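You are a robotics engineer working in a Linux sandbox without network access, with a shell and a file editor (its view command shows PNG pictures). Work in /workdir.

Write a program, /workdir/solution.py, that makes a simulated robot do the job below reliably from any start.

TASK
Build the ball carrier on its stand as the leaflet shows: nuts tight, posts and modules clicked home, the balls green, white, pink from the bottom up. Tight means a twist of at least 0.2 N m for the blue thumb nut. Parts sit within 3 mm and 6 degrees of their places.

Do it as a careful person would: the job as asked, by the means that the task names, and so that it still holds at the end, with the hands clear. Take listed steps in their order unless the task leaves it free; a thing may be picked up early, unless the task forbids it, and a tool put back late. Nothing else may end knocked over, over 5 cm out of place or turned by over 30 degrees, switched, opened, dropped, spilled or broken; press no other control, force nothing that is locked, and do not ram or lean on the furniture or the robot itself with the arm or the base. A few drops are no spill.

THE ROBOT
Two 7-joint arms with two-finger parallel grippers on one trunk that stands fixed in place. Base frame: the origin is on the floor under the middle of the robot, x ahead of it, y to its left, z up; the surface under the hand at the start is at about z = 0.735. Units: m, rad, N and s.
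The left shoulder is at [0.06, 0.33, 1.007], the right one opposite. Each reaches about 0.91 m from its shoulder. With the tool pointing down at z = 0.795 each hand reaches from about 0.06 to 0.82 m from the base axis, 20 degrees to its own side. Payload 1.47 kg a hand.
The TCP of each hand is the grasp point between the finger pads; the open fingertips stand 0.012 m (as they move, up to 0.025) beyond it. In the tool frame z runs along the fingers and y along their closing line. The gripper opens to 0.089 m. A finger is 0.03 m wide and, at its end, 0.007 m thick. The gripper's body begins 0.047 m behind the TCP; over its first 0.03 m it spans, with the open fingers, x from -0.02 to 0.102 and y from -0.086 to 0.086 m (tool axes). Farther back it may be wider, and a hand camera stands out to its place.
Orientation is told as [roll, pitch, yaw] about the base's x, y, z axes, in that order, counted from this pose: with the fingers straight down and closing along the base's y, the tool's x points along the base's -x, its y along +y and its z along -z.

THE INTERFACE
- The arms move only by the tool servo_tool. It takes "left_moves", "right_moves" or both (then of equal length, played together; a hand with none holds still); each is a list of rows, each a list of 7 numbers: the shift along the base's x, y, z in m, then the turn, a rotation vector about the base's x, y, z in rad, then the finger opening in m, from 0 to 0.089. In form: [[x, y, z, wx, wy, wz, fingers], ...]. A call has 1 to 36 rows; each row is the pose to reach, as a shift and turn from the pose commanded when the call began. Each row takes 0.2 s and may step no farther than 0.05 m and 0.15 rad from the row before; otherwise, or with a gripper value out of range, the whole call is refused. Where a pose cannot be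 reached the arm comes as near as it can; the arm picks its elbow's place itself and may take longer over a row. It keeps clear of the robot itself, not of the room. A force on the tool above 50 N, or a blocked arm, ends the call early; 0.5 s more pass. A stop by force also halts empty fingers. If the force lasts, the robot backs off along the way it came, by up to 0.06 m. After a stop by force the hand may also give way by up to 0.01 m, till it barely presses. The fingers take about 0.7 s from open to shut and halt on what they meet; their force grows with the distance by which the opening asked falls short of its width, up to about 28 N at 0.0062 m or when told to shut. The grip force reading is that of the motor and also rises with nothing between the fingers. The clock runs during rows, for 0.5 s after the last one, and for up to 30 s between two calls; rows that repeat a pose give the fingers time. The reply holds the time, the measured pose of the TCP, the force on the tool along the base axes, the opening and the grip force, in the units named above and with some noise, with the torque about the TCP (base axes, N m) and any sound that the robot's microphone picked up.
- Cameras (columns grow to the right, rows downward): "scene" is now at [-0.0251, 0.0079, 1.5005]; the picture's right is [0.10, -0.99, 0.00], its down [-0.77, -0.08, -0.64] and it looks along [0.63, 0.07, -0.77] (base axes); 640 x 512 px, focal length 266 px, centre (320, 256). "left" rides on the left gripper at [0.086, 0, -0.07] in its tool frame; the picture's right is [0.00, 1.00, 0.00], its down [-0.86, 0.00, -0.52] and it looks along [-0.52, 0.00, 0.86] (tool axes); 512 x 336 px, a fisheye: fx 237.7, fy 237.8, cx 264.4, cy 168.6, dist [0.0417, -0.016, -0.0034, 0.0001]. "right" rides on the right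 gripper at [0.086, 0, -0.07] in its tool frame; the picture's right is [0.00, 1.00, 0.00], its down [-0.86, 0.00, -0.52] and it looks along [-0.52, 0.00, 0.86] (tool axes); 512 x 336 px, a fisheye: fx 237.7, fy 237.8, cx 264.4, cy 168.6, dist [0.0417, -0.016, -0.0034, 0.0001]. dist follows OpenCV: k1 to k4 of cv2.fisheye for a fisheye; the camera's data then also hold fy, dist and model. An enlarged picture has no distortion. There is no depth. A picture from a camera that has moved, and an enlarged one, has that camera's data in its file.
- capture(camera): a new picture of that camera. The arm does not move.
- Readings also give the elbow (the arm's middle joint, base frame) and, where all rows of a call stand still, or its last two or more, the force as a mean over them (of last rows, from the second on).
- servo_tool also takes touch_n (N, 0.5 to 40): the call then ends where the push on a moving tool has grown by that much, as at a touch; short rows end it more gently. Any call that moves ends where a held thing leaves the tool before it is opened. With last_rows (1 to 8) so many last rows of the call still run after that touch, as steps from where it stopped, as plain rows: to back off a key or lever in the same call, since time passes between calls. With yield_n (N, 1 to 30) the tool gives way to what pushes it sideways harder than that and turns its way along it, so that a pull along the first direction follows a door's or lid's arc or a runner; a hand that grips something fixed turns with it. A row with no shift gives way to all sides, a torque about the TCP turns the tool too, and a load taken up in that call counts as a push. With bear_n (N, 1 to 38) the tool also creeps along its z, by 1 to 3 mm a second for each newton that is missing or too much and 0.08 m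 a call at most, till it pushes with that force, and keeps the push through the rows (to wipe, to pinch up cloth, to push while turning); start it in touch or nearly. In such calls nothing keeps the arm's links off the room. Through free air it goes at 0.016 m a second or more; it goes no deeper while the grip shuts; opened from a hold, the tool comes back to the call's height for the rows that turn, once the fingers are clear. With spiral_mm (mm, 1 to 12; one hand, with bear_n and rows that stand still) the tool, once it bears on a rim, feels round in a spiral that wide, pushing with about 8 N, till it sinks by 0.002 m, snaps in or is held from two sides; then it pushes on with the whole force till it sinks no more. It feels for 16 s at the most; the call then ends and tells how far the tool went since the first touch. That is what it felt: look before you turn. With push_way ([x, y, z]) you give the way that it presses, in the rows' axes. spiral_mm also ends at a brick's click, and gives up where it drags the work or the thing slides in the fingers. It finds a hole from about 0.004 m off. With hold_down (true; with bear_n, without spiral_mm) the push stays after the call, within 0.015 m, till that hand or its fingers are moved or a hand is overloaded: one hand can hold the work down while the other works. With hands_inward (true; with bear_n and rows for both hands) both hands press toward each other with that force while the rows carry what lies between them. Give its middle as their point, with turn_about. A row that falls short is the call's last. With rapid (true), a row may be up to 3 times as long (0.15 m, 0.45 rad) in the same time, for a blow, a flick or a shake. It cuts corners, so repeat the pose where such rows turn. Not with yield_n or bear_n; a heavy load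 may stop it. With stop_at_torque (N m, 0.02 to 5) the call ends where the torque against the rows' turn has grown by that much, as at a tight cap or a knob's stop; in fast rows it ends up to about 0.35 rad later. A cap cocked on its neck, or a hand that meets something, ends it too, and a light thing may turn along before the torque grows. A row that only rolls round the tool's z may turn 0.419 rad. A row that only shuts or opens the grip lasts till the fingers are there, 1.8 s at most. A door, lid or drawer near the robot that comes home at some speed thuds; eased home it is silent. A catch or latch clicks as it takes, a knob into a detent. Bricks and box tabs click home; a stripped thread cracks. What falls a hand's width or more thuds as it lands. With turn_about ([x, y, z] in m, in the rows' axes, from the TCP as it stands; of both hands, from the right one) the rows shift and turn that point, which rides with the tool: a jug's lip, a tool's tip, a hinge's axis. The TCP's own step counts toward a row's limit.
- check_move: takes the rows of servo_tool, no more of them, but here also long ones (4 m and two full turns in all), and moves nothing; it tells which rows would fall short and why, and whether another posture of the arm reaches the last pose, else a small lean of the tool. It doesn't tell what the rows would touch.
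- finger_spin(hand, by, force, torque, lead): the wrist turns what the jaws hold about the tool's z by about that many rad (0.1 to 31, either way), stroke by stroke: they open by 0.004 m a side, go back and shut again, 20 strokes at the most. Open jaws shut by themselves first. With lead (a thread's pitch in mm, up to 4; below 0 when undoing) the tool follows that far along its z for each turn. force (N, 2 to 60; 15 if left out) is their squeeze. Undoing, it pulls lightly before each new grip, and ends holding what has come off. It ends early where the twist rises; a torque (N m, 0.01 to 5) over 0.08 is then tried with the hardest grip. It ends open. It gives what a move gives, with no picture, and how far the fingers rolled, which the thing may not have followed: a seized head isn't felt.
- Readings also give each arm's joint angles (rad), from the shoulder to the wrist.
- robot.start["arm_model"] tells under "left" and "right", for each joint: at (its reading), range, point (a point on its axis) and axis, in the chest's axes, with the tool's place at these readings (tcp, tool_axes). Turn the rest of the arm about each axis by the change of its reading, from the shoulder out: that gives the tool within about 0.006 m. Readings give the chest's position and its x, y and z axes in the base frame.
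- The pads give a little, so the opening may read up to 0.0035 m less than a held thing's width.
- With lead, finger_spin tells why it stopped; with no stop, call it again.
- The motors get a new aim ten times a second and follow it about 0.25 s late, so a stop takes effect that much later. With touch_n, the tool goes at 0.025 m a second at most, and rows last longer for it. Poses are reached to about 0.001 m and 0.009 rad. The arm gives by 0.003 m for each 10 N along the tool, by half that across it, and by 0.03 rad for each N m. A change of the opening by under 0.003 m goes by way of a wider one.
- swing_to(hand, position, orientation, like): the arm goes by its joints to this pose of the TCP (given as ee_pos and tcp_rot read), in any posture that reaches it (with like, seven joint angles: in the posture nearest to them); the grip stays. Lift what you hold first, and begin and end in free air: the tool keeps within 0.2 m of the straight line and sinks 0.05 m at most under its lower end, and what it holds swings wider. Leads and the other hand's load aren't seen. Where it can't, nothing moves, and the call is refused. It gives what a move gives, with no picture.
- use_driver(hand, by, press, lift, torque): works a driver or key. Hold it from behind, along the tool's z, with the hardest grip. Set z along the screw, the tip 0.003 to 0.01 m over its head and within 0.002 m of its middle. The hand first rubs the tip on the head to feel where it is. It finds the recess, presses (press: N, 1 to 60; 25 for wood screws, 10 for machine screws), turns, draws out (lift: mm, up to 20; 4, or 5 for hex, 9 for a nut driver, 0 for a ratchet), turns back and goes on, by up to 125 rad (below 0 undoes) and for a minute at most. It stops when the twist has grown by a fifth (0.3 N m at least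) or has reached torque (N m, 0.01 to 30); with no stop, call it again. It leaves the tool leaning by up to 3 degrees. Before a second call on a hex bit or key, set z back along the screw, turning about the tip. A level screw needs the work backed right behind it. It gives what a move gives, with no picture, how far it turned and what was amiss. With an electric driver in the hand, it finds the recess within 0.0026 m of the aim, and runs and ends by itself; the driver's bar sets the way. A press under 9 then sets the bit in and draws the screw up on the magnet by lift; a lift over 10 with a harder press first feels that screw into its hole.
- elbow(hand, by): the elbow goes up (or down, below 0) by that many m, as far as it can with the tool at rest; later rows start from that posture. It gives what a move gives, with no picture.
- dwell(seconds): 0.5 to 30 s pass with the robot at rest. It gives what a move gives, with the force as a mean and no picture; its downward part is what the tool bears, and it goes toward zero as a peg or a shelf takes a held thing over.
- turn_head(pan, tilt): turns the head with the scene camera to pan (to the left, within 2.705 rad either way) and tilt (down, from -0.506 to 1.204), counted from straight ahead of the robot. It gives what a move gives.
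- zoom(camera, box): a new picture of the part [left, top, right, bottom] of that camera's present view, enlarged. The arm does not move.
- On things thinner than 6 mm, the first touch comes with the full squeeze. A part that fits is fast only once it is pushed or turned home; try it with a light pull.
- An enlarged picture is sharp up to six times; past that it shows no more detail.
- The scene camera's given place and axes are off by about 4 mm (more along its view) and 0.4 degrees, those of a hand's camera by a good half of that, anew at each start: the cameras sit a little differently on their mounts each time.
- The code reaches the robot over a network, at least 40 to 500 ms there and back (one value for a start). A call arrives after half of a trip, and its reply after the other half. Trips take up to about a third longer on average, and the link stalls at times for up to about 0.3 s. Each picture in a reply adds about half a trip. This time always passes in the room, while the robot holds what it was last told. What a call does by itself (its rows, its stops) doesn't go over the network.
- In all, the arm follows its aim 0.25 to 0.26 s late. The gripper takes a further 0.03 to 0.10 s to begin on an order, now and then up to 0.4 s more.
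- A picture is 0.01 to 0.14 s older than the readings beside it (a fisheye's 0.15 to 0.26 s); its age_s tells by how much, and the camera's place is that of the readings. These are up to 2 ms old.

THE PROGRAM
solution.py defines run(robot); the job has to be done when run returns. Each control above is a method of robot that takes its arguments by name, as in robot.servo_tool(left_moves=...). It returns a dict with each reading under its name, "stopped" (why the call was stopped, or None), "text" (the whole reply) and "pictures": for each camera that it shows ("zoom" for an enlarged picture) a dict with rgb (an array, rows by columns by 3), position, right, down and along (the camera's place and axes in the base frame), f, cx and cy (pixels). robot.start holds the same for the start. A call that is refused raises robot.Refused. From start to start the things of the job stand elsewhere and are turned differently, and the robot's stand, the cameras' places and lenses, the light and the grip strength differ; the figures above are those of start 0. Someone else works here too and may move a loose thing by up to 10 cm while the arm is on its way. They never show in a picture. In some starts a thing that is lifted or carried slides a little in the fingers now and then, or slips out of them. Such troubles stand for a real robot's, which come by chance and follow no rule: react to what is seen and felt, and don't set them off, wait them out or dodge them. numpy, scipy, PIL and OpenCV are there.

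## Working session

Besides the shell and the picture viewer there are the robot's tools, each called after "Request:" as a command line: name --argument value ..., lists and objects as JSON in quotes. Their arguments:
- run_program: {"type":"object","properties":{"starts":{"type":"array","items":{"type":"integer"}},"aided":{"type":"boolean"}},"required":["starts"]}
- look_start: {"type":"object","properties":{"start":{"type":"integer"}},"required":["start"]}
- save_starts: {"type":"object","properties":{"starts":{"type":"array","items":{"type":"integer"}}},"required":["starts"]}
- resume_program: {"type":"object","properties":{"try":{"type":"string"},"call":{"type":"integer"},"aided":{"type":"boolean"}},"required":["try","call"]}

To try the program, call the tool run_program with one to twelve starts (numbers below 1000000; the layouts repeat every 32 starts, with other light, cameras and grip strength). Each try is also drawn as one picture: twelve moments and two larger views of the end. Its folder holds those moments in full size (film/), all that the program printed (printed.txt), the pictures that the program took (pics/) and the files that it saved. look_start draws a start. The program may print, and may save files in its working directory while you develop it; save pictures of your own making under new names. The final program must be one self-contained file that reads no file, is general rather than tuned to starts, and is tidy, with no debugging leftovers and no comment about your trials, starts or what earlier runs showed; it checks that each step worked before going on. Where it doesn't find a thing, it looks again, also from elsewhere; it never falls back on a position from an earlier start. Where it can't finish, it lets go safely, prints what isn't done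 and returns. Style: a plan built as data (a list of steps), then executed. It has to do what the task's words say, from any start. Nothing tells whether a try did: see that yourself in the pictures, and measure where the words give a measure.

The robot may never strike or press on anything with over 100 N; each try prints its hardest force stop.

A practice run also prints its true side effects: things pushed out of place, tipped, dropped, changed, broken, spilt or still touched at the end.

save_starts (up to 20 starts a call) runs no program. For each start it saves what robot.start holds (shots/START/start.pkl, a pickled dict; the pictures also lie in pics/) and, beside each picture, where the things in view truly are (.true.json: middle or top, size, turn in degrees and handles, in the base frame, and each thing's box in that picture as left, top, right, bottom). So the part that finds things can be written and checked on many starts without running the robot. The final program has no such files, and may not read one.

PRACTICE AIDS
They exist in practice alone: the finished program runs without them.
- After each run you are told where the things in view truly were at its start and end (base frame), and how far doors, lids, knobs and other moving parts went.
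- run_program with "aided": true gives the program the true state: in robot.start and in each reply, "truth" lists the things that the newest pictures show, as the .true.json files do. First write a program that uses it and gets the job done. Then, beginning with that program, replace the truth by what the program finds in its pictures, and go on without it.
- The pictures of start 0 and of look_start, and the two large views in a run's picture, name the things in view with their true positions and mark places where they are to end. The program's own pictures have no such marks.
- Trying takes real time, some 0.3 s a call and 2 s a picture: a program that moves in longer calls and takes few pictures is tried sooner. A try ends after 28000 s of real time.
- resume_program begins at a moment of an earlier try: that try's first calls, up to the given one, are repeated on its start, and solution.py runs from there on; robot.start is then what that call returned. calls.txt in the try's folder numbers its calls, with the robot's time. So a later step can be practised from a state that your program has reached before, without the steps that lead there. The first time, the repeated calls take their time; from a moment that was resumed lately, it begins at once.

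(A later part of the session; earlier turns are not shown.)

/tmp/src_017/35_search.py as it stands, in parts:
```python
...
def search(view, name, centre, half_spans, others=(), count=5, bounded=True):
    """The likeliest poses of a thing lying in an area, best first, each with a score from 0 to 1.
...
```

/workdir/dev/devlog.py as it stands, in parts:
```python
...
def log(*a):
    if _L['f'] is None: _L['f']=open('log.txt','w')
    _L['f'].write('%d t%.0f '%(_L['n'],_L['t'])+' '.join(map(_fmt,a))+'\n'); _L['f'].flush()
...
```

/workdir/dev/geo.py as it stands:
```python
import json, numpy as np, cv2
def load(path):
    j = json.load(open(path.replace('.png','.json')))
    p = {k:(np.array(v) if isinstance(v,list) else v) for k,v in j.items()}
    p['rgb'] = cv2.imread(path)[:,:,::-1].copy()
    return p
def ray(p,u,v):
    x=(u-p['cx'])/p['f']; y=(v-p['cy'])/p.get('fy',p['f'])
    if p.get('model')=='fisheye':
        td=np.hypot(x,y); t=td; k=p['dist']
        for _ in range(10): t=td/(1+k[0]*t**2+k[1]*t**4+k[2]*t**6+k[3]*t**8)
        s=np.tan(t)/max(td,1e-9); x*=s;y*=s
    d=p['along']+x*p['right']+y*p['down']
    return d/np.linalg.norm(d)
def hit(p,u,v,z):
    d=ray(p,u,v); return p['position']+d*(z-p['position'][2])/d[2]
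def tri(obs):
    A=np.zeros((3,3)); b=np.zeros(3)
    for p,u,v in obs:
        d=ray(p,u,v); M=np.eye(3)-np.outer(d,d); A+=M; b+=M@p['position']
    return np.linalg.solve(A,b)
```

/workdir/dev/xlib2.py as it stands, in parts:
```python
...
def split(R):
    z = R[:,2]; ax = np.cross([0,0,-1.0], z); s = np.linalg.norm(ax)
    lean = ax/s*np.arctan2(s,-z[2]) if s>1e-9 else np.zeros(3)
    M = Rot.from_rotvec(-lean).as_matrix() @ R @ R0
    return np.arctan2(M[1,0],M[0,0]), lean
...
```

```bash
cd /workdir && cat src/80_handling.py src/85_choosing.py
```

```text
# ---------------------------------------------------------------- handling

SQUEEZE = 0.02                                           # how far short of a part's width the jaws aim
KEPT = (MM, 0.5 * MM, 0.1 * MM, 0.003, 0.003, 0.01)      # how far off a held part may be, tool axes
SLID = (3 * MM, 0.5 * MM, 3 * MM, 0.02, 0.1, 0.02)       # the same for one that has slid
SEATED = 3 * MM                                          # a part that stops no higher is down
ENGAGED = 8.6 * MM                                       # a nut that stops no higher has its stud in it
THREAD_PITCH = 1.25                                      # mm
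TIGHT = 0.35                                             # N m
# Where a part is offered, try after try: mm from its place along the tool's x and y.
PROBES = ((0, 0), (0, 0), (1.5, 0), (-1.5, 0), (0, 0), (0, 1.2), (0, -1.2), (2.8, 0), (-2.8, 0))


@dataclass
class Hold:
    """A part in a hand."""
    arm: Arm
    thing: Thing
    pose: np.ndarray        # in the tool's frame
    width: float
    origin: np.ndarray      # where it was taken from

    @property
    def load(self):
        return self.thing.shape, self.pose

    @property
    def frame(self):
        return self.arm.tool @ self.pose

    @property
    def gripped(self):
        return abs(self.arm.width - self.width) < 3 * MM

    def tool_for(self, frame):
        return frame @ inverse(self.pose)

    def aim_for(self, point):
        """The aim that brings the part's foot to a point without turning the tool."""
        arm = self.arm
        return moved(arm.aim, point - arm.aim[:3, 3] - arm.tool[:3, :3] @ self.pose[:3, 3])

    def height(self, place):
        """How far the part stands above a place."""
        return (apply(self.frame, self.thing.shape.middle) - apply(place, self.thing.shape.middle))[2]

    def check(self):
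        if not self.gripped:
            raise Trouble(f"the {self.thing.name} has left the hand")


def near(points, point, radius):
    return points[length(points[:, :2] - point[:2]) < radius]


def tilt_of(frame):
    return np.arccos(np.clip(frame[2, 2], -1, 1))


class Handler:
    """Takes parts, carries them and lets them go."""

    def __init__(self, link, world, mover, lookout):
        self.link, self.world, self.mover, self.lookout = link, world, mover, lookout
        self.hold = None

    def take(self, move):
        """Look at a part from close by, grip it and lift it."""
        arm, thing = move.arm, move.thing
        arm.opening = move.opening
        self.mover.travel(arm, backed(thing.frame @ move.pick.tool, LOOK_BACK))
        if not self.lookout.inspect(arm, thing):
            thing.state = "lost"
            raise Trouble(f"the {thing.name} is not where it was")
        tool = thing.frame @ move.pick.tool
        cost, opening = pick_cost(arm, thing, move.pick, around(self.world.cloud(thing), thing.middle))
        if cost > move.cost + 4 or length(turn_between(arm.tool, tool)) > 0.3:
            raise Trouble(f"the {thing.name} lies otherwise than was planned for")
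        arm.opening = opening
        start, before = backed(tool, LOOK_BACK), backed(tool, min(LOOK_BACK, move.pick.reach + 8 * MM))
        if (arm.follow(glide(arm.aim, start, 0.02) + glide(start, before, 0.015), still=1)
                or arm.slide(tool, 0.005, still=1, touch_n=4)):
            raise Trouble(f"a finger met something on its way to the {thing.name}")
        arm.set_fingers(move.pick.width - SQUEEZE)
        log("closed", arm.width / MM, move.pick.width / MM, arm.reading("finger_force"), (arm.tool[:3, 3] - tool[:3, 3]) / MM, "elbow", (arm.reading("elbow") - arm.posture(arm.tool).elbow) / MM)
        if not -4.5 * MM < arm.width - move.pick.width < 2 * MM:
            raise Trouble(f"the jaws did not close on the {thing.name}")
        in_hand, symmetry = inverse(arm.tool) @ thing.frame, move.pick.tool @ inverse(move.place.tool)
        in_hand[1, 3] = inverse(move.pick.tool)[1, 3]
        self.hold = Hold(arm, thing, in_hand @ symmetry, arm.width, thing.frame @ symmetry)
        thing.state = "held"
        if arm.slide(moved(arm.aim, UP * LIFT), 0.008):
            raise Trouble(f"the {thing.name} did not come up")
        self.hold.check()
        return self.hold

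    def carry(self, hold, tool):
        """Take a part somewhere, and see there how it sits in the hand."""
        self.mover.travel(hold.arm, tool, hold.load)
        self.review(hold)

    def review(self, hold):
        """See how a part sits in the hand."""
        arm, shape, others = hold.arm, hold.thing.shape, self.world.others()
        hold.check()
        if hold.thing.name.endswith("ball"):
            return
        skin = apply(hold.frame, shape.skin)
        views = [arm.look(near(skin, arm.tool[:3, 3], 0.075), 16)]
        if hold.thing.name == "post":
            views.append(arm.look(skin[shape.skin[:, 2] < 0.075], 8))
        kept, share = fit(views, shape, hold.frame, KEPT, others, (2, 1.2, 1.2), arm.tool[:3, :3])
        slid, slid_share = fit(views, shape, hold.frame, SLID, others, (6, 4, 3, 2, 1.2, 1.2), arm.tool[:3, :3])
        log("review", hold.frame, "kept", share, kept, "slid", slid_share, slid, arm.width / MM)
        if max(share, slid_share) > 0.25:
            hold.pose = inverse(arm.tool) @ (kept if share > 0.6 * slid_share else slid)

    def let_go(self, hold, frame, state):
        """Open the jaws and draw the hand back."""
        arm = hold.arm
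        hold.thing.frame, hold.thing.state, self.hold = frame, state, None
        arm.set_fingers(max(arm.width, hold.width + MM + LET_GO))
        arm.slide(backed(arm.aim, LOOK_BACK), 0.012, still=1)

    def offer(self, hold, place, height, probe=(0, 0)):
        """Bring a part upright over a place, and down to that height. Gives the place as it is aimed at."""
        arm = hold.arm
        aimed = moved(place, arm.tool[:3, :2] @ np.multiply(probe, MM) * [1, 1, 0])
        level = max(height, hold.height(place))
        arm.slide(hold.tool_for(moved(aimed, UP * level)), 0.015, still=1)
        arm.slide(hold.aim_for(aimed[:3, 3] + UP * height), 0.005, still=1, touch_n=3)
        log("above", hold.frame, aimed)
        return aimed

    def lower(self, hold, place, height, touch=3):
        """Go straight down till the part is at that height above a place, or touches. Gives its height."""
        arm = hold.arm
        drop = hold.height(place) - height
        arm.slide(moved(arm.aim, -UP * drop), max(drop / 35, 1.2 * MM), touch_n=touch)
        log("lowered", hold.height(place) / MM, hold.frame, arm.reading("contact_force"), arm.reading("moment"))
        hold.check()
        return hold.height(place)

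    def lift_off(self, hold, place, height):
        """Draw a part straight up to that height above a place."""
        hold.arm.slide(moved(hold.arm.aim, UP * max(0, height - hold.height(place))), 0.005)

    def put_down(self, hold, frame):
        """Set a part down on the bench or in its holder."""
        for probe in PROBES if hold.thing.name == "post" else PROBES[:1]:
            self.lift_off(hold, frame, 0.02)
            self.carry(hold, hold.tool_for(moved(frame, UP * LIFT)))
            self.offer(hold, frame, 13 * MM, probe)
            if self.lower(hold, frame, -4 * MM) < 2 * SEATED:
                break
        self.let_go(hold, frame, "loose")

    def sight(self, hold, base, berth):
        """Carry a part to its berth's side, and measure the base from there with the same hand."""
        arm, point = hold.arm, berth.frame[:3, 3]
        tool = hold.tool_for(moved(berth.frame, UP * berth.hover))
        if hold.thing.shape.radius > 0.1:
            cloud = around(self.world.cloud(), point)
            tool = min((moved(tool, side * 0.075 * tool[:3, 1] + UP * rise) for side in BOTH for rise in (0, 0.03)),
                       key=lambda at: strain(arm, [at]) + crowding(clearance(arm, at, arm.width, cloud, hold.load) - 0.012))
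        self.carry(hold, tool)
        view = arm.look(near(base.skin, point, 0.085), 12)
        others = self.world.others(base) + [(hold.thing.shape, hold.frame)]
        frame, share = fit([view], base.shape, base.frame, LYING, others, (4, 3, 2, 1.2, 1.2))
        log("sight", base.name, share, frame, base.frame)
        if share < 0.4:
            raise Trouble(f"the {base.name} could not be measured")
        change = frame @ inverse(base.frame)
        for thing in self.world.things:
            if thing is base or thing.state == base.state == "built":
                thing.frame = squared(change @ thing.frame)

    def mount(self, hold, step):
        """Bring a held part to its place on the carrier and join it there."""
        arm, entry = hold.arm, step.entry * MM
        for probe in PROBES:
            self.sight(hold, self.world.one(step.base), step.berth(self.world))
            place = step.target(self.world)
            if step.joint == "thread" and tilt_of(POINTING_DOWN @ hold.pose[:3, :3]) > 0.06:
                raise Trouble(f"the {step.part} sits askew in the hand")
            self.offer(hold, place, entry + 4 * MM, probe)
            if getattr(self, step.joint)(hold, step, place):
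                break
            sagged = hold.height(place) - entry
            if 1.5 * MM < sagged < 8 * MM:
                hold.pose = inverse(arm.tool) @ moved(hold.frame, -UP * sagged)
            self.lift_off(hold, place, entry + 14 * MM)
        else:
            raise Trouble(f"the {step.part} did not go home")
        log("seated", hold.frame, place)
        self.let_go(hold, place, "built")
        view = arm.look(near(hold.thing.skin, place[:3, 3], 0.085), 22)
        frame, share = fit([view], hold.thing.shape, place, (3 * MM,) * 3 + (0.05,) * 3, self.world.others(hold.thing), (5, 3, 2, 1.2, 1.2))
        log("verify", share, frame, place)

    def rest(self, hold, step, place):
        """Lower a part till it lies on the one below; a long one may feel its way onto its pegs."""
        if self.lower(hold, place, -3 * MM) > SEATED and hold.thing.shape.radius > 0.1:
            hold.arm.follow([hold.arm.aim] * 6, bear_n=10, push_way=[0, 0, -1], spiral_mm=3)
            log("pressed", hold.height(place) / MM, hold.frame, hold.arm.reading("contact_force"))
            hold.check()
        return hold.height(place) < 1.5 * SEATED

    def fall(self, hold, step, place):
        """Lower a part as far as the hand can go with it."""
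        height = self.lower(hold, place, step.release * MM)
        return height < step.release * MM + SEATED or step.part == "wheelset" and height < (step.entry - 1) * MM

    def click(self, hold, step, place):
        """Push a part down, each time harder, till it is heard to snap."""
        heard = len(self.link.sounds)
        for force in (3, 7, 12):
            height = self.lower(hold, place, -(2 + 0.6 * force) * MM, force)
            if self.link.sounds[heard:][-1:] == ["snap"]:
                return True
            if height > (step.entry - 2) * MM:
                break
        return False

    def thread(self, hold, step, place):
        """Set a nut on its stud and spin it down till it is tight."""
        arm = hold.arm
        if self.lower(hold, place, 0) > ENGAGED:
            arm.follow([arm.aim] * 6, bear_n=5, push_way=[0, 0, -1], spiral_mm=3)
            log("pressed", hold.height(place) / MM, hold.frame, hold.arm.reading("contact_force"))
            self.lift_off(hold, hold.frame, 2 * MM)
            if self.lower(hold, place, 0) > ENGAGED:
                return False
        self.review(hold)
        if hold.height(place) > ENGAGED + MM or tilt_of(hold.frame) > 0.08:
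            return False
        for _ in range(8):
            reply = self.link.call("finger_spin", hand=arm.side, by=13, force=15, torque=TIGHT, lead=THREAD_PITCH)
            arm.aim, arm.opening = arm.tool, arm.width
            log("spun", hold.height(place) / MM, hold.frame, arm.reading("contact_force"), arm.width / MM)
            if "twist" in reply["text"] or arm.width < hold.width:
                break
            centre = [*place[:2, 3], arm.aim[2, 3] + max(0, -hold.height(place))]
            arm.slide(pose(centre, rotation=tool_axes(yaw_and_lean(arm.aim)[0])), still=1)
        if "twist" not in reply["text"] or hold.height(place) > 1.5 * SEATED:
            raise Trouble("the nut did not come tight")
        return True

    def recover(self):
        """After a trouble: put back what is held, and get the hands clear."""
        hold = self.hold
        if hold and hold.gripped:
            self.lift_off(hold, hold.frame, LIFT)
            self.put_down(hold, hold.origin)
        elif hold:
            hold.thing.frame, hold.thing.state, self.hold = hold.frame, "lost", None
        for arm in self.mover.arms:
            if not arm.parked:
                arm.set_fingers(max(arm.opening, arm.width + LET_GO))
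                arm.slide(raised(arm, backed(arm.aim, 0.04), 0), 0.012)
# ---------------------------------------------------------------- choosing

EASY = 2.0          # a move that costs less leaves room for error
AWKWARD = 4.5       # a move that costs more is worth some preparation
ROOM = 0.045        # the clear bench that a part is best set down with, on every side


class Planner:
    """Decides which hand moves which part where."""

    def __init__(self, world, arms):
        self.world, self.arms = world, arms
        self.passed = {}

    def carrier(self, index):
        """The carrier as it will be when the plan has come to that step."""
        return np.vstack([self.world.one("stand").skin]
                         + [apply(step.target(self.world), SHAPES[step.part].skin) for step in PLAN[:index]])

    def cloud_at(self, index, *left_out):
        """All that will stand on the bench when the plan has come to that step."""
        return np.vstack([self.carrier(index)] + [
            thing.skin for thing in self.world.standing(*left_out)
            if thing.state == "fixed" or thing.state == "loose" and turn_of(thing.name) >= index])

    def fetch(self, step, without=None, bound=np.inf):
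        """The cheapest way to bring a part straight to the carrier."""
        best, berth = None, step.berth(self.world)
        for thing in self.world.named(step.part, "loose"):
            if thing is not without:
                cloud = self.world.cloud(thing, without)
                best = best_move(self.arms, thing, berth, cloud, best.cost if best else bound) or best
        return best

    def endangered(self):
        """Loose parts that lie in the carrier's way, or will be hard to take once it has grown."""
        for thing in self.world.things:
            if thing.state != "loose" or thing.name in ("chassis", "post"):
                continue
            if length(self.passed.get(thing, UP) - thing.middle) < 5 * MM:
                continue
            index = turn_of(thing.name)
            gap = thing.shape.gap(thing.frame, self.carrier(index)[len(SHAPES["stand"].skin):], 0.13)
            if gap < 8 * MM:
                yield thing
            elif gap < 0.13 and not best_move(self.arms, thing, None, self.cloud_at(index, thing), EASY):
                now = best_move(self.arms, thing, None, self.world.cloud(thing))
                if now and not best_move(self.arms, thing, None, self.cloud_at(index, thing), now.cost + 1):
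                    yield thing
            self.passed[thing] = thing.middle

    def hindrances(self, step, cost):
        """Loose parts without which a step would be much easier than that cost."""
        points = [step.target(self.world)[:3, 3]] + [thing.middle for thing in self.world.named(step.part, "loose")]

        def distance(thing):
            return length(thing.skin[:, None, :2] - np.array(points)[:, :2]).min()

        loose = [thing for thing in self.world.things if thing.state == "loose" and thing.name != "post"]
        for thing in sorted(loose, key=distance):
            if distance(thing) < 0.11 and self.fetch(step, thing, min(cost - 2.5, 2 * AWKWARD)):
                yield thing

    def clear_spots(self, thing, view, cloud):
        """Poses for a part on bare bench, the roomiest first."""
        stand = self.world.one("stand").frame
        grid = level_grid(stand[:3, 3] + [-0.1, 0.03, 0], (0.17, 0.44), 0.02).reshape(-1, 3)
        wider = level_grid(stand[:3, 3] + [-0.1, 0.03, 0], (0.25, 0.52), 0.01)
        tree = cKDTree(np.vstack([cloud, wider[~view.over_bench(wider) & view.shows(wider)]])[:, :2])
        carrier = cKDTree(self.carrier(len(PLAN))[:, :2])
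        folds = FOLDS.get(thing.name, 0)
        rim = contour(*(thing.shape.high - thing.shape.middle)[:2], 0.01, 0.012)[0] + thing.shape.middle * [1, 1, 0]
        spots = []
        for yaw in np.arange(0, 2 * np.pi / folds, np.pi / 2) if folds else [0.0]:
            points = grid[:, None] + np.vstack([rim, rim / 2]) @ turn(UP * yaw).T
            bare = view.sample(np.full(len(grid), "bench"), points, 1).mean(1)
            vacated = thing.shape.distances(apply(inverse(thing.frame), points)).min(-1) < 0.02
            bare += vacated.mean(1)
            room = np.minimum(tree.query(points[..., :2])[0], 0.6 * carrier.query(points[..., :2])[0]).min(1)
            reach = np.max([length(grid[:, :2] - arm.shoulder[:2]) for arm in self.arms], 0)
            merit = np.minimum(room, ROOM) - 0.1 * np.maximum(reach - 0.58, 0) - 0.02 * length(grid - thing.middle)
            spots += [(merit[k], pose(grid[k], yaw)) for k in np.flatnonzero((bare > 0.85) & (room > 0.012))]
        chosen = []
        for _, frame in sorted(spots, key=lambda spot: -spot[0]):
            if all(length(frame[:3, 3] - other[:3, 3]) > 0.05 or yaw_of(frame) != yaw_of(other) for other in chosen):
                chosen.append(frame)
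                yield frame

    def aside(self, thing, view, bound=np.inf):
        """The cheapest move to a clear spot from which a hand can later fetch the part, and that spot."""
        index, now = turn_of(thing.name), self.world.cloud(thing)
        later, berth = self.cloud_at(index, thing), PLAN[index].berth(self.world)
        takers = [move for arm in self.arms if (move := best_move([arm], thing, None, now, min(bound, 25)))]
        if not takers:
            return None, None
        arms, least = [move.arm for move in takers], min(move.cost for move in takers)
        best = None, None
        for count, frame in enumerate(islice(self.clear_spots(thing, view, now), 40)):
            onward = best_move(self.arms, replace(thing, frame=frame), berth, later, min(bound - least, 3 * AWKWARD))
            move = onward and best_move(arms, thing, Berth(frame), now, min(bound - onward.cost, least + AWKWARD))
            if move:
                best, bound = (move, frame), move.cost + onward.cost
            if best[0] and bound < least + 0.5 + 0.3 * count:
                break
        return best

    def next_move(self, step, view):
        """The next move toward a step, with the spot on the bench where it ends, if it ends on one."""
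        for thing in self.endangered():
            move, spot = self.aside(thing, view)
            if move:
                return move, spot
        direct = self.fetch(step)
        cost = direct.cost if direct else np.inf
        if cost > AWKWARD and not (direct and step.part == "post"):
            for thing in self.hindrances(step, cost):
                move, spot = self.aside(thing, view, 3 * AWKWARD if direct else np.inf)
                if move:
                    return move, spot
            for thing in self.world.named(step.part, "loose") if step.part != "post" else ():
                move, spot = self.aside(thing, view, cost - 2)
                if move:
                    return move, spot
        if direct is None:
            raise Trouble(f"no hand can bring the {step.part}")
        return direct, None
```

```bash
cd /workdir; ls dev; cat dev/mk.py dev/r1.py dev/devlog.py dev/devrun.py dev/ed.py dev/lg.sh; ls
```

```text
build.sh
common.py
devlog.py
devrun.py
e1.py
ed.py
geo.py
lg.sh
m8.pkl
mk.py
models.py
mont.py
nutstat.py
orth.py
pic.py
probestat.py
r1.py
r_data.py
r_exp.py
r_survey.py
revstat.py
rv.py
t1.py
t10.py
t11.py
t12.py
t2.py
t3.py
t4.py
t5.py
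t6.py
t7.py
t8.py
t9.py
top.py
xlib.py
xlib2.py
# usage: mk.py runfile LAST [run step]  -> solution.py (with embedded state)
import sys,glob,zlib,base64,pickle,py_compile
rf,last=sys.argv[1],int(sys.argv[2])
s='\n\n'.join(open(f).read() for f in sorted(glob.glob('/workdir/src/*.py'))+['/workdir/dev/devlog.py','/workdir/dev/devrun.py',rf])+f'\nLAST={last}\n'
if len(sys.argv)>3:
    d=open(f'/workdir/runs/{sys.argv[3]}/state{int(sys.argv[4]):02d}.pkl','rb').read()
    s+='STATE=%r\n'%base64.b64encode(zlib.compress(d)); print('resume call',pickle.loads(d)['n'])
open('/workdir/solution.py','w').write(s); py_compile.compile('/workdir/solution.py',doraise=True)
def run(robot):
    b=Builder(robot); i=-1
    try:
        b.persist(b.lookout.survey)
        for i in range(LAST):
            log('=== STEP',i,PLAN[i].part,'real',round(time.time()-_L['t0']))
            pickle.dump([(t.name,t.frame,t.state) for t in b.world.things],open('world%02d.pkl'%i,'wb'))
            try: b.persist(b.advance,PLAN[i])
            except Trouble as e:
                if i not in (1,2,4,5,6,7,9): raise
                print('skipped',i,e); b.handler.recover()
                b.world.things[:]=[t for t in b.world.things if t.state!='lost']
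        for a in b.mover.arms: b.mover.park(a)
        b.lookout.overview()
        print('all done')
    except Trouble as e: print('stopped at',i,e)
    except Exception:
        import traceback; print('CRASH at',i,traceback.format_exc()[-900:])
    print('calls',_L['n'],'real',round(time.time()-_L['t0']),'sounds',''.join(s[0] for s in b.link.sounds))
import pickle, time, base64, zlib
def _fmt(v):
    if isinstance(v,np.ndarray) and v.shape==(4,4):
        rv=np.degrees(turn_between(pose(yaw=yaw_of(v)),v))
        return '[%.1f %.1f %.1f y%.1f%s]'%(*(v[:3,3]-[0,0,TABLE_Z])*1e3,np.degrees(yaw_of(v)),' t%.1f,%.1f'%tuple(rv[:2]) if length(rv)>0.05 else '')
    if isinstance(v,np.ndarray): return '('+' '.join('%.2f'%x for x in v.ravel())+')'
    if isinstance(v,float): return '%.2f'%v
    return str(v)
_L={'n':0,'t':0,'f':None,'t0':time.time()}
def log(*a):
    if _L['f'] is None: _L['f']=open('log.txt','w')
    _L['f'].write('%d t%.0f '%(_L['n'],_L['t'])+' '.join(map(_fmt,a))+'\n'); _L['f'].flush()
_call=Link.call
def _logged(self,control,**k):
    _L['n']+=1
    r=_call(self,control,**k)
    _L['t']=r.get('clock',_L['t'])
    keep=[l for l in r['text'].split('\n') if l.strip() and not l.startswith(('left_','right_','chest','head','clock','left joints','right joints'))]
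    if keep and control not in ('zoom','capture'): log('   >',control,' / '.join(keep).replace('the force on the tool changed by as much as was asked','TOUCH').split('; the commanded pose')[0][:300], *[l for l in keep if 'ound' in l or 'hear' in l])
    if control not in ('zoom','capture'):
        if 'g' not in _L: _L['g']=open('arms.txt','w')
        _L['g'].write('%d %s %s\n'%(_L['n'],control,' '.join('%s %s %s q %s e %s w %s'%(h[0],r[h+'_ee_pos'],r[h+'_tcp_rot'],r[h+'_joint angles'],r[h+'_elbow'],r[h+'_gripper_width']) for h in ('left','right') if h+'_moves' in k or k.get('hand')==h))); _L['g'].flush()
    if 'truth' in r: _L['truth']=r['truth']
    return r
Link.call=_logged
STATE=None
def _save(b,i):
    import copy
    st=dict(i=i,n=_L['n'],things=b.world.things and [(t.name,t.frame,t.state) for t in b.world.things],mount=b.lookout.mount,
            lens={k:(v if k!='rgb' else v.shape) for k,v in b.lookout.lens.items()},
            arms=[dict(mount=a.mount,bench=a.bench,parked=a.parked,opening=a.opening,aim=a.aim,lens={k:(v if k!='rgb' else v.shape) for k,v in a.lens.items()}) for a in b.mover.arms])
    pickle.dump(st,open('state%02d.pkl'%i,'wb')); log('STATE',i,'call',_L['n'])
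def _lens(d): return dict(d,rgb=np.full(d['rgb'],100,np.uint8))
def _restore(robot,st):
    robot.start.setdefault('pictures',{})
    for side,a in zip(('left','right'),st['arms']): robot.start['pictures'][side]=_lens(a['lens'])
    if 'left_ee_pos' not in robot.start: robot.start.update(robot.dwell(seconds=0.5)|{'pictures':robot.start['pictures']}); _L['n']+=1
    b=Builder(robot); _L['n']+=st['n']
    b.world.things+=[Thing(*t) for t in st['things']]; b.lookout.mount=st['mount']; b.lookout.lens=_lens(st['lens'])
    for arm,a in zip(b.mover.arms,st['arms']): arm.mount,arm.bench,arm.parked,arm.opening,arm.aim=a['mount'],a['bench'],a['parked'],a['opening'],a['aim']
    return b
def _start(robot):
    if STATE:
        st=pickle.loads(zlib.decompress(base64.b64decode(STATE))); return _restore(robot,st),st['i']
    b=Builder(robot); b.lookout.survey(); return b,0
def edit(f,*pairs):
    s=open('/workdir/src/'+f).read()
    for a,b in pairs:
        assert s.count(a)==1,(f,a,s.count(a))
        s=s.replace(a,b)
    open('/workdir/src/'+f,'w').write(s)
def between(f,a,b,new):
    s=open('/workdir/src/'+f).read(); i=s.index(a); j=s.index(b,i) if b else len(s)
    open('/workdir/src/'+f,'w').write(s[:i]+new+s[j:])
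#!/bin/bash
# lg.sh run fromstep tostep [pattern]
grep -v "doubt" /workdir/runs/$1/log.txt | sed 's/the commanded pose.*//; s/stopped in row [0-9]* ([a-z]* hand)://; s/servo_tool//; s/ elbow / e/; s/the [a-z]* tool went since the first touch/went/; s/it sank and bears again, or is held from two sides/SANK/; s/ heard: [a-z]*$//' | awk -v a="STEP $2 " -v b="STEP $3 " 'index($0,a){p=1} index($0,b){p=0} p' | grep -E "${4:-.}" | cut -c1-190
__pycache__
dev
pics
runs
shots
solution.py
src
start0
```

```bash
cd /workdir && cp -r src /tmp/src018 && grep -h "finger_spin" runs/018_*/log.txt | sed 's/^[0-9]* t[0-9]* *//; s/[0-9.]\+/N/g' | sort | uniq -c | sort -rn | cut -c1-330; grep -h "too hard" runs/01*/log.txt | cut -c1-300 | head; grep -h "left the\|leaves\|no longer" runs/018_*/log.txt | sed 's/^[0-9]* t[0-9]* *//' | cut -c1-250 | head -5; cat dev/t8.py dev/common.py dev/rv.py dev/pic.py
```

```text
     54 > finger_spin fingers rolled: N / strokes: N
     19 > finger_spin fingers rolled: N / strokes: N / stopped: the twist at the wrist rose to the torque asked for
      5 > finger_spin fingers rolled: N / strokes: N / stopped: it turns too hard, or the strokes slip, at about N N m
202 t664    > finger_spin fingers rolled: 3.543 / strokes: 4 / stopped: it turns too hard, or the strokes slip, at about 0.33 N m
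241 t1143    > finger_spin fingers rolled: 10.123 / strokes: 6 / stopped: it turns too hard, or the strokes slip, at about 0.34 N m
249 t939    > finger_spin fingers rolled: 4.102 / strokes: 4 / stopped: it turns too hard, or the strokes slip, at about 0.30 N m
255 t1124    > finger_spin fingers rolled: 10.542 / strokes: 7 / stopped: it turns too hard, or the strokes slip, at about 0.29 N m
257 t1152    > finger_spin fingers rolled: 2.775 / strokes: 4 / stopped: it turns too hard, or the strokes slip, at about 0.33 N m
> servo_tool stopped in row 9 (right hand): the held thing left the tool
TROUBLE stopped in row 9 (right hand): the held thing left the tool; the commanded pose is now the measured one
> servo_tool heard: thud / stopped in row 25 (left hand): the held thing left the tool heard: thud
TROUBLE stopped in row 25 (left hand): the held thing left the tool; the commanded pose is now the measured one
> servo_tool heard: thud / stopped in row 25 (left hand): the held thing left the tool heard: thud
# offline planner check on true layouts
exec(open('/workdir/dev/t6.py').read().split("if __name__")[0])
STANDS={0:(611,105),1:(610,207),2:(574,109),3:(528,63),4:(619,160),5:(516,14),6:(672,55),7:(516,58),9:(567,119),11:(627,53),13:(571,152),14:(529,174),15:(677,118),17:(585,108),18:(523,108),8:(522,210)}
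class FakeArm(Arm):
    def __init__(s,side): s.side=side; s.sign=1 if side=='left' else -1; s.shoulder=np.array([0.06,s.sign*0.33,1.007]); s.shunned=[]
class FakeView:
    def __init__(s,c): s.c=c
    def shows(s,p): return np.ones(p.shape[:-1],bool)
    def over_bench(s,p): return s.sample(0,p,0)>0
    def sample(s,col,p,b): return ((p[...,0]>s.c[0]-0.265)&(p[...,1]>s.c[1]-0.44)).astype(float)
def layout(k):
    w=World(); c=np.array([*STANDS[k],735])*MM
    for n,d,yaw in (('stand',(0,0),-90),('post holder',(58,-300),90),('ball tray',(-10,-300),90),('wheel tray',(33,274),90),('gear',(-77,505),0),('leaflet',(148,10),0),('leaflet',(148,800),0)):
        w.things.append(Thing(n,pose(c+np.array([*d,0])*MM,np.radians(yaw)),'fixed'))
    for x in (-69,-23,23,69): w.things.append(Thing('post',w.one('post holder').frame@pose([x*MM,0,0.015])))
    for n,ts in truth(k).items():
        for t in ts:
            if n not in SHAPES: continue
            yaw=np.radians(t['yaw']); p=np.array(t['centre'])-turn(UP*yaw)@SHAPES[n].middle; p[2]=max(0.735,p[2]) if n=='wheelset' or 'ball' in n else 0.735
            w.things.append(Thing(n,pose(p,yaw)))
    return w,FakeView(c)
def log(*a): pass
if __name__=='__main__':
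  arms=[FakeArm('left'),FakeArm('right')]
  for k in map(int,sys.argv[1].split(',')):
    w,view=layout(k); out=[]; T0=time.time(); P=Planner(w,arms)
    for st in PLAN:
        t0=time.time()
        for tries in range(8):
            try: move,spot=P.next_move(st,view)
            except Trouble as e: out.append('%s:NONE'%st.part); move=None; break
            if spot is None: break
            out.append('<%s %s%d/%.1f to %d,%d>'%(move.thing.name,move.arm.side[0],move.pick.lean,move.cost,*(spot[:2,3]*1e3))); move.thing.frame=spot
        th=move.thing if move else w.named(st.part,'loose')[0]
        if move:
            a=move.arm; berth=st.berth(w)
            s=moved(th.frame@move.pick.tool,UP*LIFT); g=moved(berth.frame@move.place.tool,UP*berth.hover)
            r=route(a,s,g,None,move.pick.width,w.cloud(th),(th.shape,inverse(move.pick.tool)))
            if move.cost>1.5 or not r: out.append('%s:%s%d/%.1f%s'%(st.part[:6],a.side[0],move.pick.lean,move.cost,'' if r else ' NOROUTE'))
        th.frame=st.target(w); th.state='built'
        if time.time()-t0>10: out.append('[%s %.0fs]'%(st.part[:4],time.time()-t0))
    print(k,' '.join(out),'%.0fs'%(time.time()-T0),flush=True)
import glob, pickle, sys, inspect
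for f in sorted(glob.glob('/workdir/src/*.py')): exec(compile(open(f).read(),f,'exec'))
exec(open('/workdir/dev/models.py').read())
sys.path.insert(0,'/workdir/dev')
from orth import pack
np.set_printoptions(precision=2,suppress=True,linewidth=200)
def draw(view,shape,frame,others=(),scale=1.0,reach=1.5,im=None):
    if im is None: im=(255*(view.picture['rgb'][:,:,::-1]/255.)**0.75).astype(np.uint8)
    im=cv2.resize(im,None,fx=scale,fy=scale,interpolation=cv2.INTER_AREA if scale<1 else cv2.INTER_CUBIC)
    P,N,C=outline(view,shape,frame,others)
    if len(P):
        o,w=edge_offsets(view,P,N,C,reach*MM)
        for (u,v),oo,ww in zip((view.project(P)*scale-0.5),o,w):
            cv2.circle(im,(int(u*8),int(v*8)),8,(0,255,0) if ww>0.5 and abs(oo)<max(0.5*MM,view.pixel_size(P[0])) else (0,0,255),-1,cv2.LINE_AA,3)
    return im
def fitdims(views,builder,frame,names,freedom=LYING,reaches=(3,2,1.2,1,1),pitch=2.5,**init):
    d={k:v.default for k,v in inspect.signature(builder).parameters.items()}; d.update(init); d0=dict(d)
    frames=frame if isinstance(frame,list) else [frame]; groups=views if isinstance(frame,list) else [views]
    for reach in reaches:
        sh=Shape(builder(**d),pitch); alts=[Shape(builder(**{**d,k:d[k]+1e-5}),pitch) for k in names]
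        R=[];O=[];W=[]
        for gi,(vs,fr) in enumerate(zip(groups,frames)):
          for v in vs:
            P,N,C=outline(v,sh,fr)
            if not len(P): continue
            o,w=edge_offsets(v,P,N,C,reach*MM)
            cores=apply(fr,sh.edges[0]); rr=sh.edges[4]
            idx=np.array([np.argmin(length(cores+rr[:,None]*n-p)) for p,n in zip(P,N)])
            cols=[(dot((a.edges[0]-sh.edges[0])[idx]@fr[:3,:3].T,N)+(a.edges[4]-rr)[idx])/1e-8 if len(a.edges[0])==len(rr) else np.zeros(len(P)) for a in alts]
            Jp=np.zeros((len(P),6*len(frames))); Jp[:,6*gi:6*gi+6]=np.hstack([N,np.cross(P-fr[:3,3],N)])
            R.append(np.hstack([Jp,np.array(cols).T.reshape(len(P),-1)]));O.append(o);W.append(w)
        R,O,W=map(np.concatenate,(R,O,W))
        st=robust_step(R,O,W,max(reach/2,0.5)*MM,[*freedom]*len(frames)+[3*MM]*len(names),np.r_[np.zeros(6*len(frames)),[(d[k]-d0[k])*MM for k in names]])
        frames=[moved(fr,st[6*i:6*i+3],st[6*i+3:6*i+6]) for i,fr in enumerate(frames)]
        for k,s in zip(names,st[6*len(frames):]): d[k]+=s/MM
    res=O-R@st; ok=(W>0.5)&(abs(res)<0.5*MM)
    print(builder.__name__,{k:round(float(d[k]),2) for k in names},'inl %.2f rms %.3f'%(ok.mean(),res[ok].std()/MM),[(f[:3,3]*1000,round(np.degrees(yaw_of(f)),1)) for f in frames])
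    return Shape(builder(**d),pitch),(frames if isinstance(frame,list) else frames[0])
def show_mount(m): return m[:3,3]*1000, np.degrees(turn_between(np.eye(4),m))
exec(open('/workdir/dev/common.py').read())
from geo import load
from pic import picmap
import re
def fr(s):
    p=s.replace('y','').replace('t','').replace(',',' ').split(); v=list(map(float,p))
    f=pose([v[0]*MM,v[1]*MM,0.735+v[2]*MM],np.radians(v[3]))
    return moved(f,rotation_vector=np.radians([v[4],v[5],0])) if len(v)>4 else f
def records(run,kinds=('review',)):
    R=f'/workdir/runs/{run}/'; pm=picmap(run); M={}; out=[]; B={s:View(load(R+f'pics/000_{s}.png')).bench for s in ('left','right')}
    tools={}
    for l in open(R+'arms.txt'):
        m=re.match(r'(\d+) \w+ ([lr]) (\[.*?\]) (\[.*?\]) q.* w (\S+)',l)
        if m: tools[int(m.group(1))]=(pose(eval(m.group(3)),rotation=Rotation.from_euler('xyz',eval(m.group(4))).as_matrix()@POINTING_DOWN),float(m.group(5)))
    for l in open(R+'log.txt'):
        w=l.split()
        if w[2]=='calibrated':
            a=[list(map(float,x.split())) for x in re.findall(r'\(([^)]*)\)',l)]; M[w[3]]=pose(np.array(a[0])*MM,rotation=turn(np.radians(a[1])))
        if w[2]=='MOVE': m=re.search(r'MOVE (.*) (left|right)',l); name,side=m.groups()
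        if w[2] in kinds:
            n=int(w[0]); v=View(load(pm[n]),M[side],B[side]); tool,width=tools[max(k for k in tools if k<n)]
            v.jaws=[(jaws_shape(round(width/MM)),tool)]
            out.append(dict(n=n,kind=w[2],name=name,view=v,tool=tool,frames=[fr(s) for s in re.findall(r'\[([^]]*)\]',l)],run=run,line=l))
    return out
def sheet(ims,cols,f='/tmp/m.png'):
    H=max(i.shape[0] for i in ims); W=max(i.shape[1] for i in ims); M=np.zeros((-(-len(ims)//cols)*H,cols*W,3),np.uint8)
    for k,i in enumerate(ims): M[k//cols*H:k//cols*H+i.shape[0],k%cols*W:k%cols*W+i.shape[1]]=i
    cv2.imwrite(f,M)
# pic.py run cols scale call...  -> /tmp/m.png
import sys,glob,cv2,numpy as np
def picmap(run):
    R=f'/workdir/runs/{run}/'; calls=[int(l.split()[0]) for l in open(R+'calls.txt') if l.split()[-1]=='zoom']
    fs=sorted(glob.glob(R+'pics/*zoom.png'),key=lambda f:int(f.split('/')[-1].split('_')[0]))
    if len(calls)!=len(fs): print('mismatch',len(calls),len(fs))
    return dict(zip(calls,fs))
if __name__=='__main__':
    cols,sc=int(sys.argv[2]),float(sys.argv[3]); ims=[]; run=sys.argv[1]
    for c in sys.argv[4:]:
        if ':' in c: run,c=c.split(':')
        i=cv2.imread(picmap(run)[int(c)]); i=(255*(i/255.)**0.8).astype(np.uint8)
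        i=cv2.resize(i,None,fx=sc,fy=sc,interpolation=cv2.INTER_AREA if sc<1 else cv2.INTER_CUBIC); cv2.putText(i,c,(3,14),0,0.5,(0,255,255),1); ims.append(i)
    H=max(i.shape[0] for i in ims); W=max(i.shape[1] for i in ims); M=np.zeros((-(-len(ims)//cols)*H,cols*W,3),np.uint8)
    for k,i in enumerate(ims): M[k//cols*H:k//cols*H+i.shape[0],k%cols*W:k%cols*W+i.shape[1]]=i
    cv2.imwrite('/tmp/m.png',M)
```

```bash
cd /workdir && for r in runs/01[5-8]_*; do n=$(grep -c "has left the hand\|held thing" $r/log.txt 2>/dev/null); echo -n "$(basename $r):$n "; done; echo; grep -h -B3 "has left the hand" runs/018_start4/log.txt | cut -c1-260 | head -12; ls runs/018_start4 | head -40; du -sh runs; df -h /workdir | tail -1
```

```text
015_start5:0 016_start5: 017_start0:0 017_start1:0 017_start11:3 017_start13:0 017_start17:0 017_start2:6 017_start3:0 017_start5:2 017_start7:0 017_start9:0 018_start0:0 018_start11:6 018_start15:1 018_start18:2 018_start2:2 018_start3:0 018_start33:0 018_start4:0 018_start41:2 018_start5:2 018_start6:0 018_start7:2 
arms.txt
calls.txt
film
film.png
log.txt
pics
printed.txt
solution.py
world00.pkl
world01.pkl
world02.pkl
world03.pkl
world04.pkl
world05.pkl
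world06.pkl
world07.pkl
world08.pkl
world09.pkl
world10.pkl
world11.pkl
world12.pkl
world13.pkl
world14.pkl
world15.pkl
world16.pkl
world17.pkl
world18.pkl
world19.pkl
1.8G	runs
/dev/vda        252G  3.2G   78G   4% /
```

```bash
cd /workdir && cat > dev/drops.py <<'E'
import sys,glob,re
for R in sorted(glob.glob('/workdir/runs/%s_*'%sys.argv[1])):
    try: L=open(R+'/log.txt').read().split('\n')
    except: continue
    A={int(l.split()[0]):l for l in open(R+'/arms.txt')}
    k=0
    for l in L:
        if ' MOVE ' in l: name=re.search(r'MOVE (.*) (left|right)',l).group(1); k+=1
        if ' closed ' in l: t0=float(l.split()[1][1:]); p0=re.search(r'\[(.*?)\]',A[int(l.split()[0])]).group(1)
        if ('held thing left' in l and 'TROUBLE' not in l) or 'has left the hand' in l:
            n=int(l.split()[0]); a=A.get(n) or A[max(x for x in A if x<n)]
            print(R[-11:],'lift#',k,name,'dt',float(l.split()[1][1:])-t0,'from',p0,'at',re.search(r'\[(.*?)\]',a).group(1),'thud' if 'thud' in l else '')
E
python dev/drops.py '01[78]'
```

```text
017_start11 lift# 1 battery dt 2.0 from 0.6107, 0.2065, 0.7627 at 0.6108, 0.2056, 0.7928 
017_start11 lift# 13 battery dt 4.0 from 0.4015, -0.1297, 0.7614 at 0.4129, -0.1221, 0.8617 
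/017_start2 lift# 2 receiver dt 8.0 from 0.6489, 0.0108, 0.7616 at 0.3132, 0.2792, 0.7952 
/017_start2 lift# 28 battery dt 4.0 from 0.3617, -0.0336, 0.7627 at 0.3795, -0.0248, 0.862 
/017_start2 lift# 31 battery dt 5.0 from 0.4506, -0.125, 0.7617 at 0.475, -0.0845, 0.8616 
/017_start5 lift# 18 purple frame dt 6.0 from 0.326, 0.1874, 0.7581 at 0.3261, 0.1877, 1.0294 thud
018_start11 lift# 6 deck dt 4.0 from 0.5129, -0.1022, 0.7596 at 0.5322, -0.0258, 0.8685 
018_start11 lift# 19 purple frame dt 8.0 from 0.419, 0.2763, 0.756 at 0.4866, 0.2115, 1.0328 thud
018_start11 lift# 24 cross dt 8.0 from 0.4222, 0.4458, 0.7685 at 0.5701, 0.1654, 1.042 thud
018_start15 lift# 1 wheelset dt 1.0 from 0.7078, 0.2935, 0.7847 at 0.7084, 0.2938, 0.8141 
018_start18 lift# 17 post dt 4.0 from 0.5822, -0.2638, 0.8885 at 0.5814, -0.2632, 1.0858 thud
/018_start2 lift# 7 nut dt 6.0 from 0.6582, 0.0989, 0.7629 at 0.6314, 0.1255, 0.8632 thud
018_start41 lift# 1 nut dt 7.0 from 0.5658, -0.0059, 0.7631 at 0.4753, 0.0545, 0.8281 
/018_start5 lift# 7 deck dt 4.0 from 0.3819, -0.1828, 0.7558 at 0.3896, -0.1592, 0.8303 
/018_start7 lift# 8 nut dt 5.0 from 0.329, 0.1834, 0.7633 at 0.3774, 0.1366, 0.8629 thud
```

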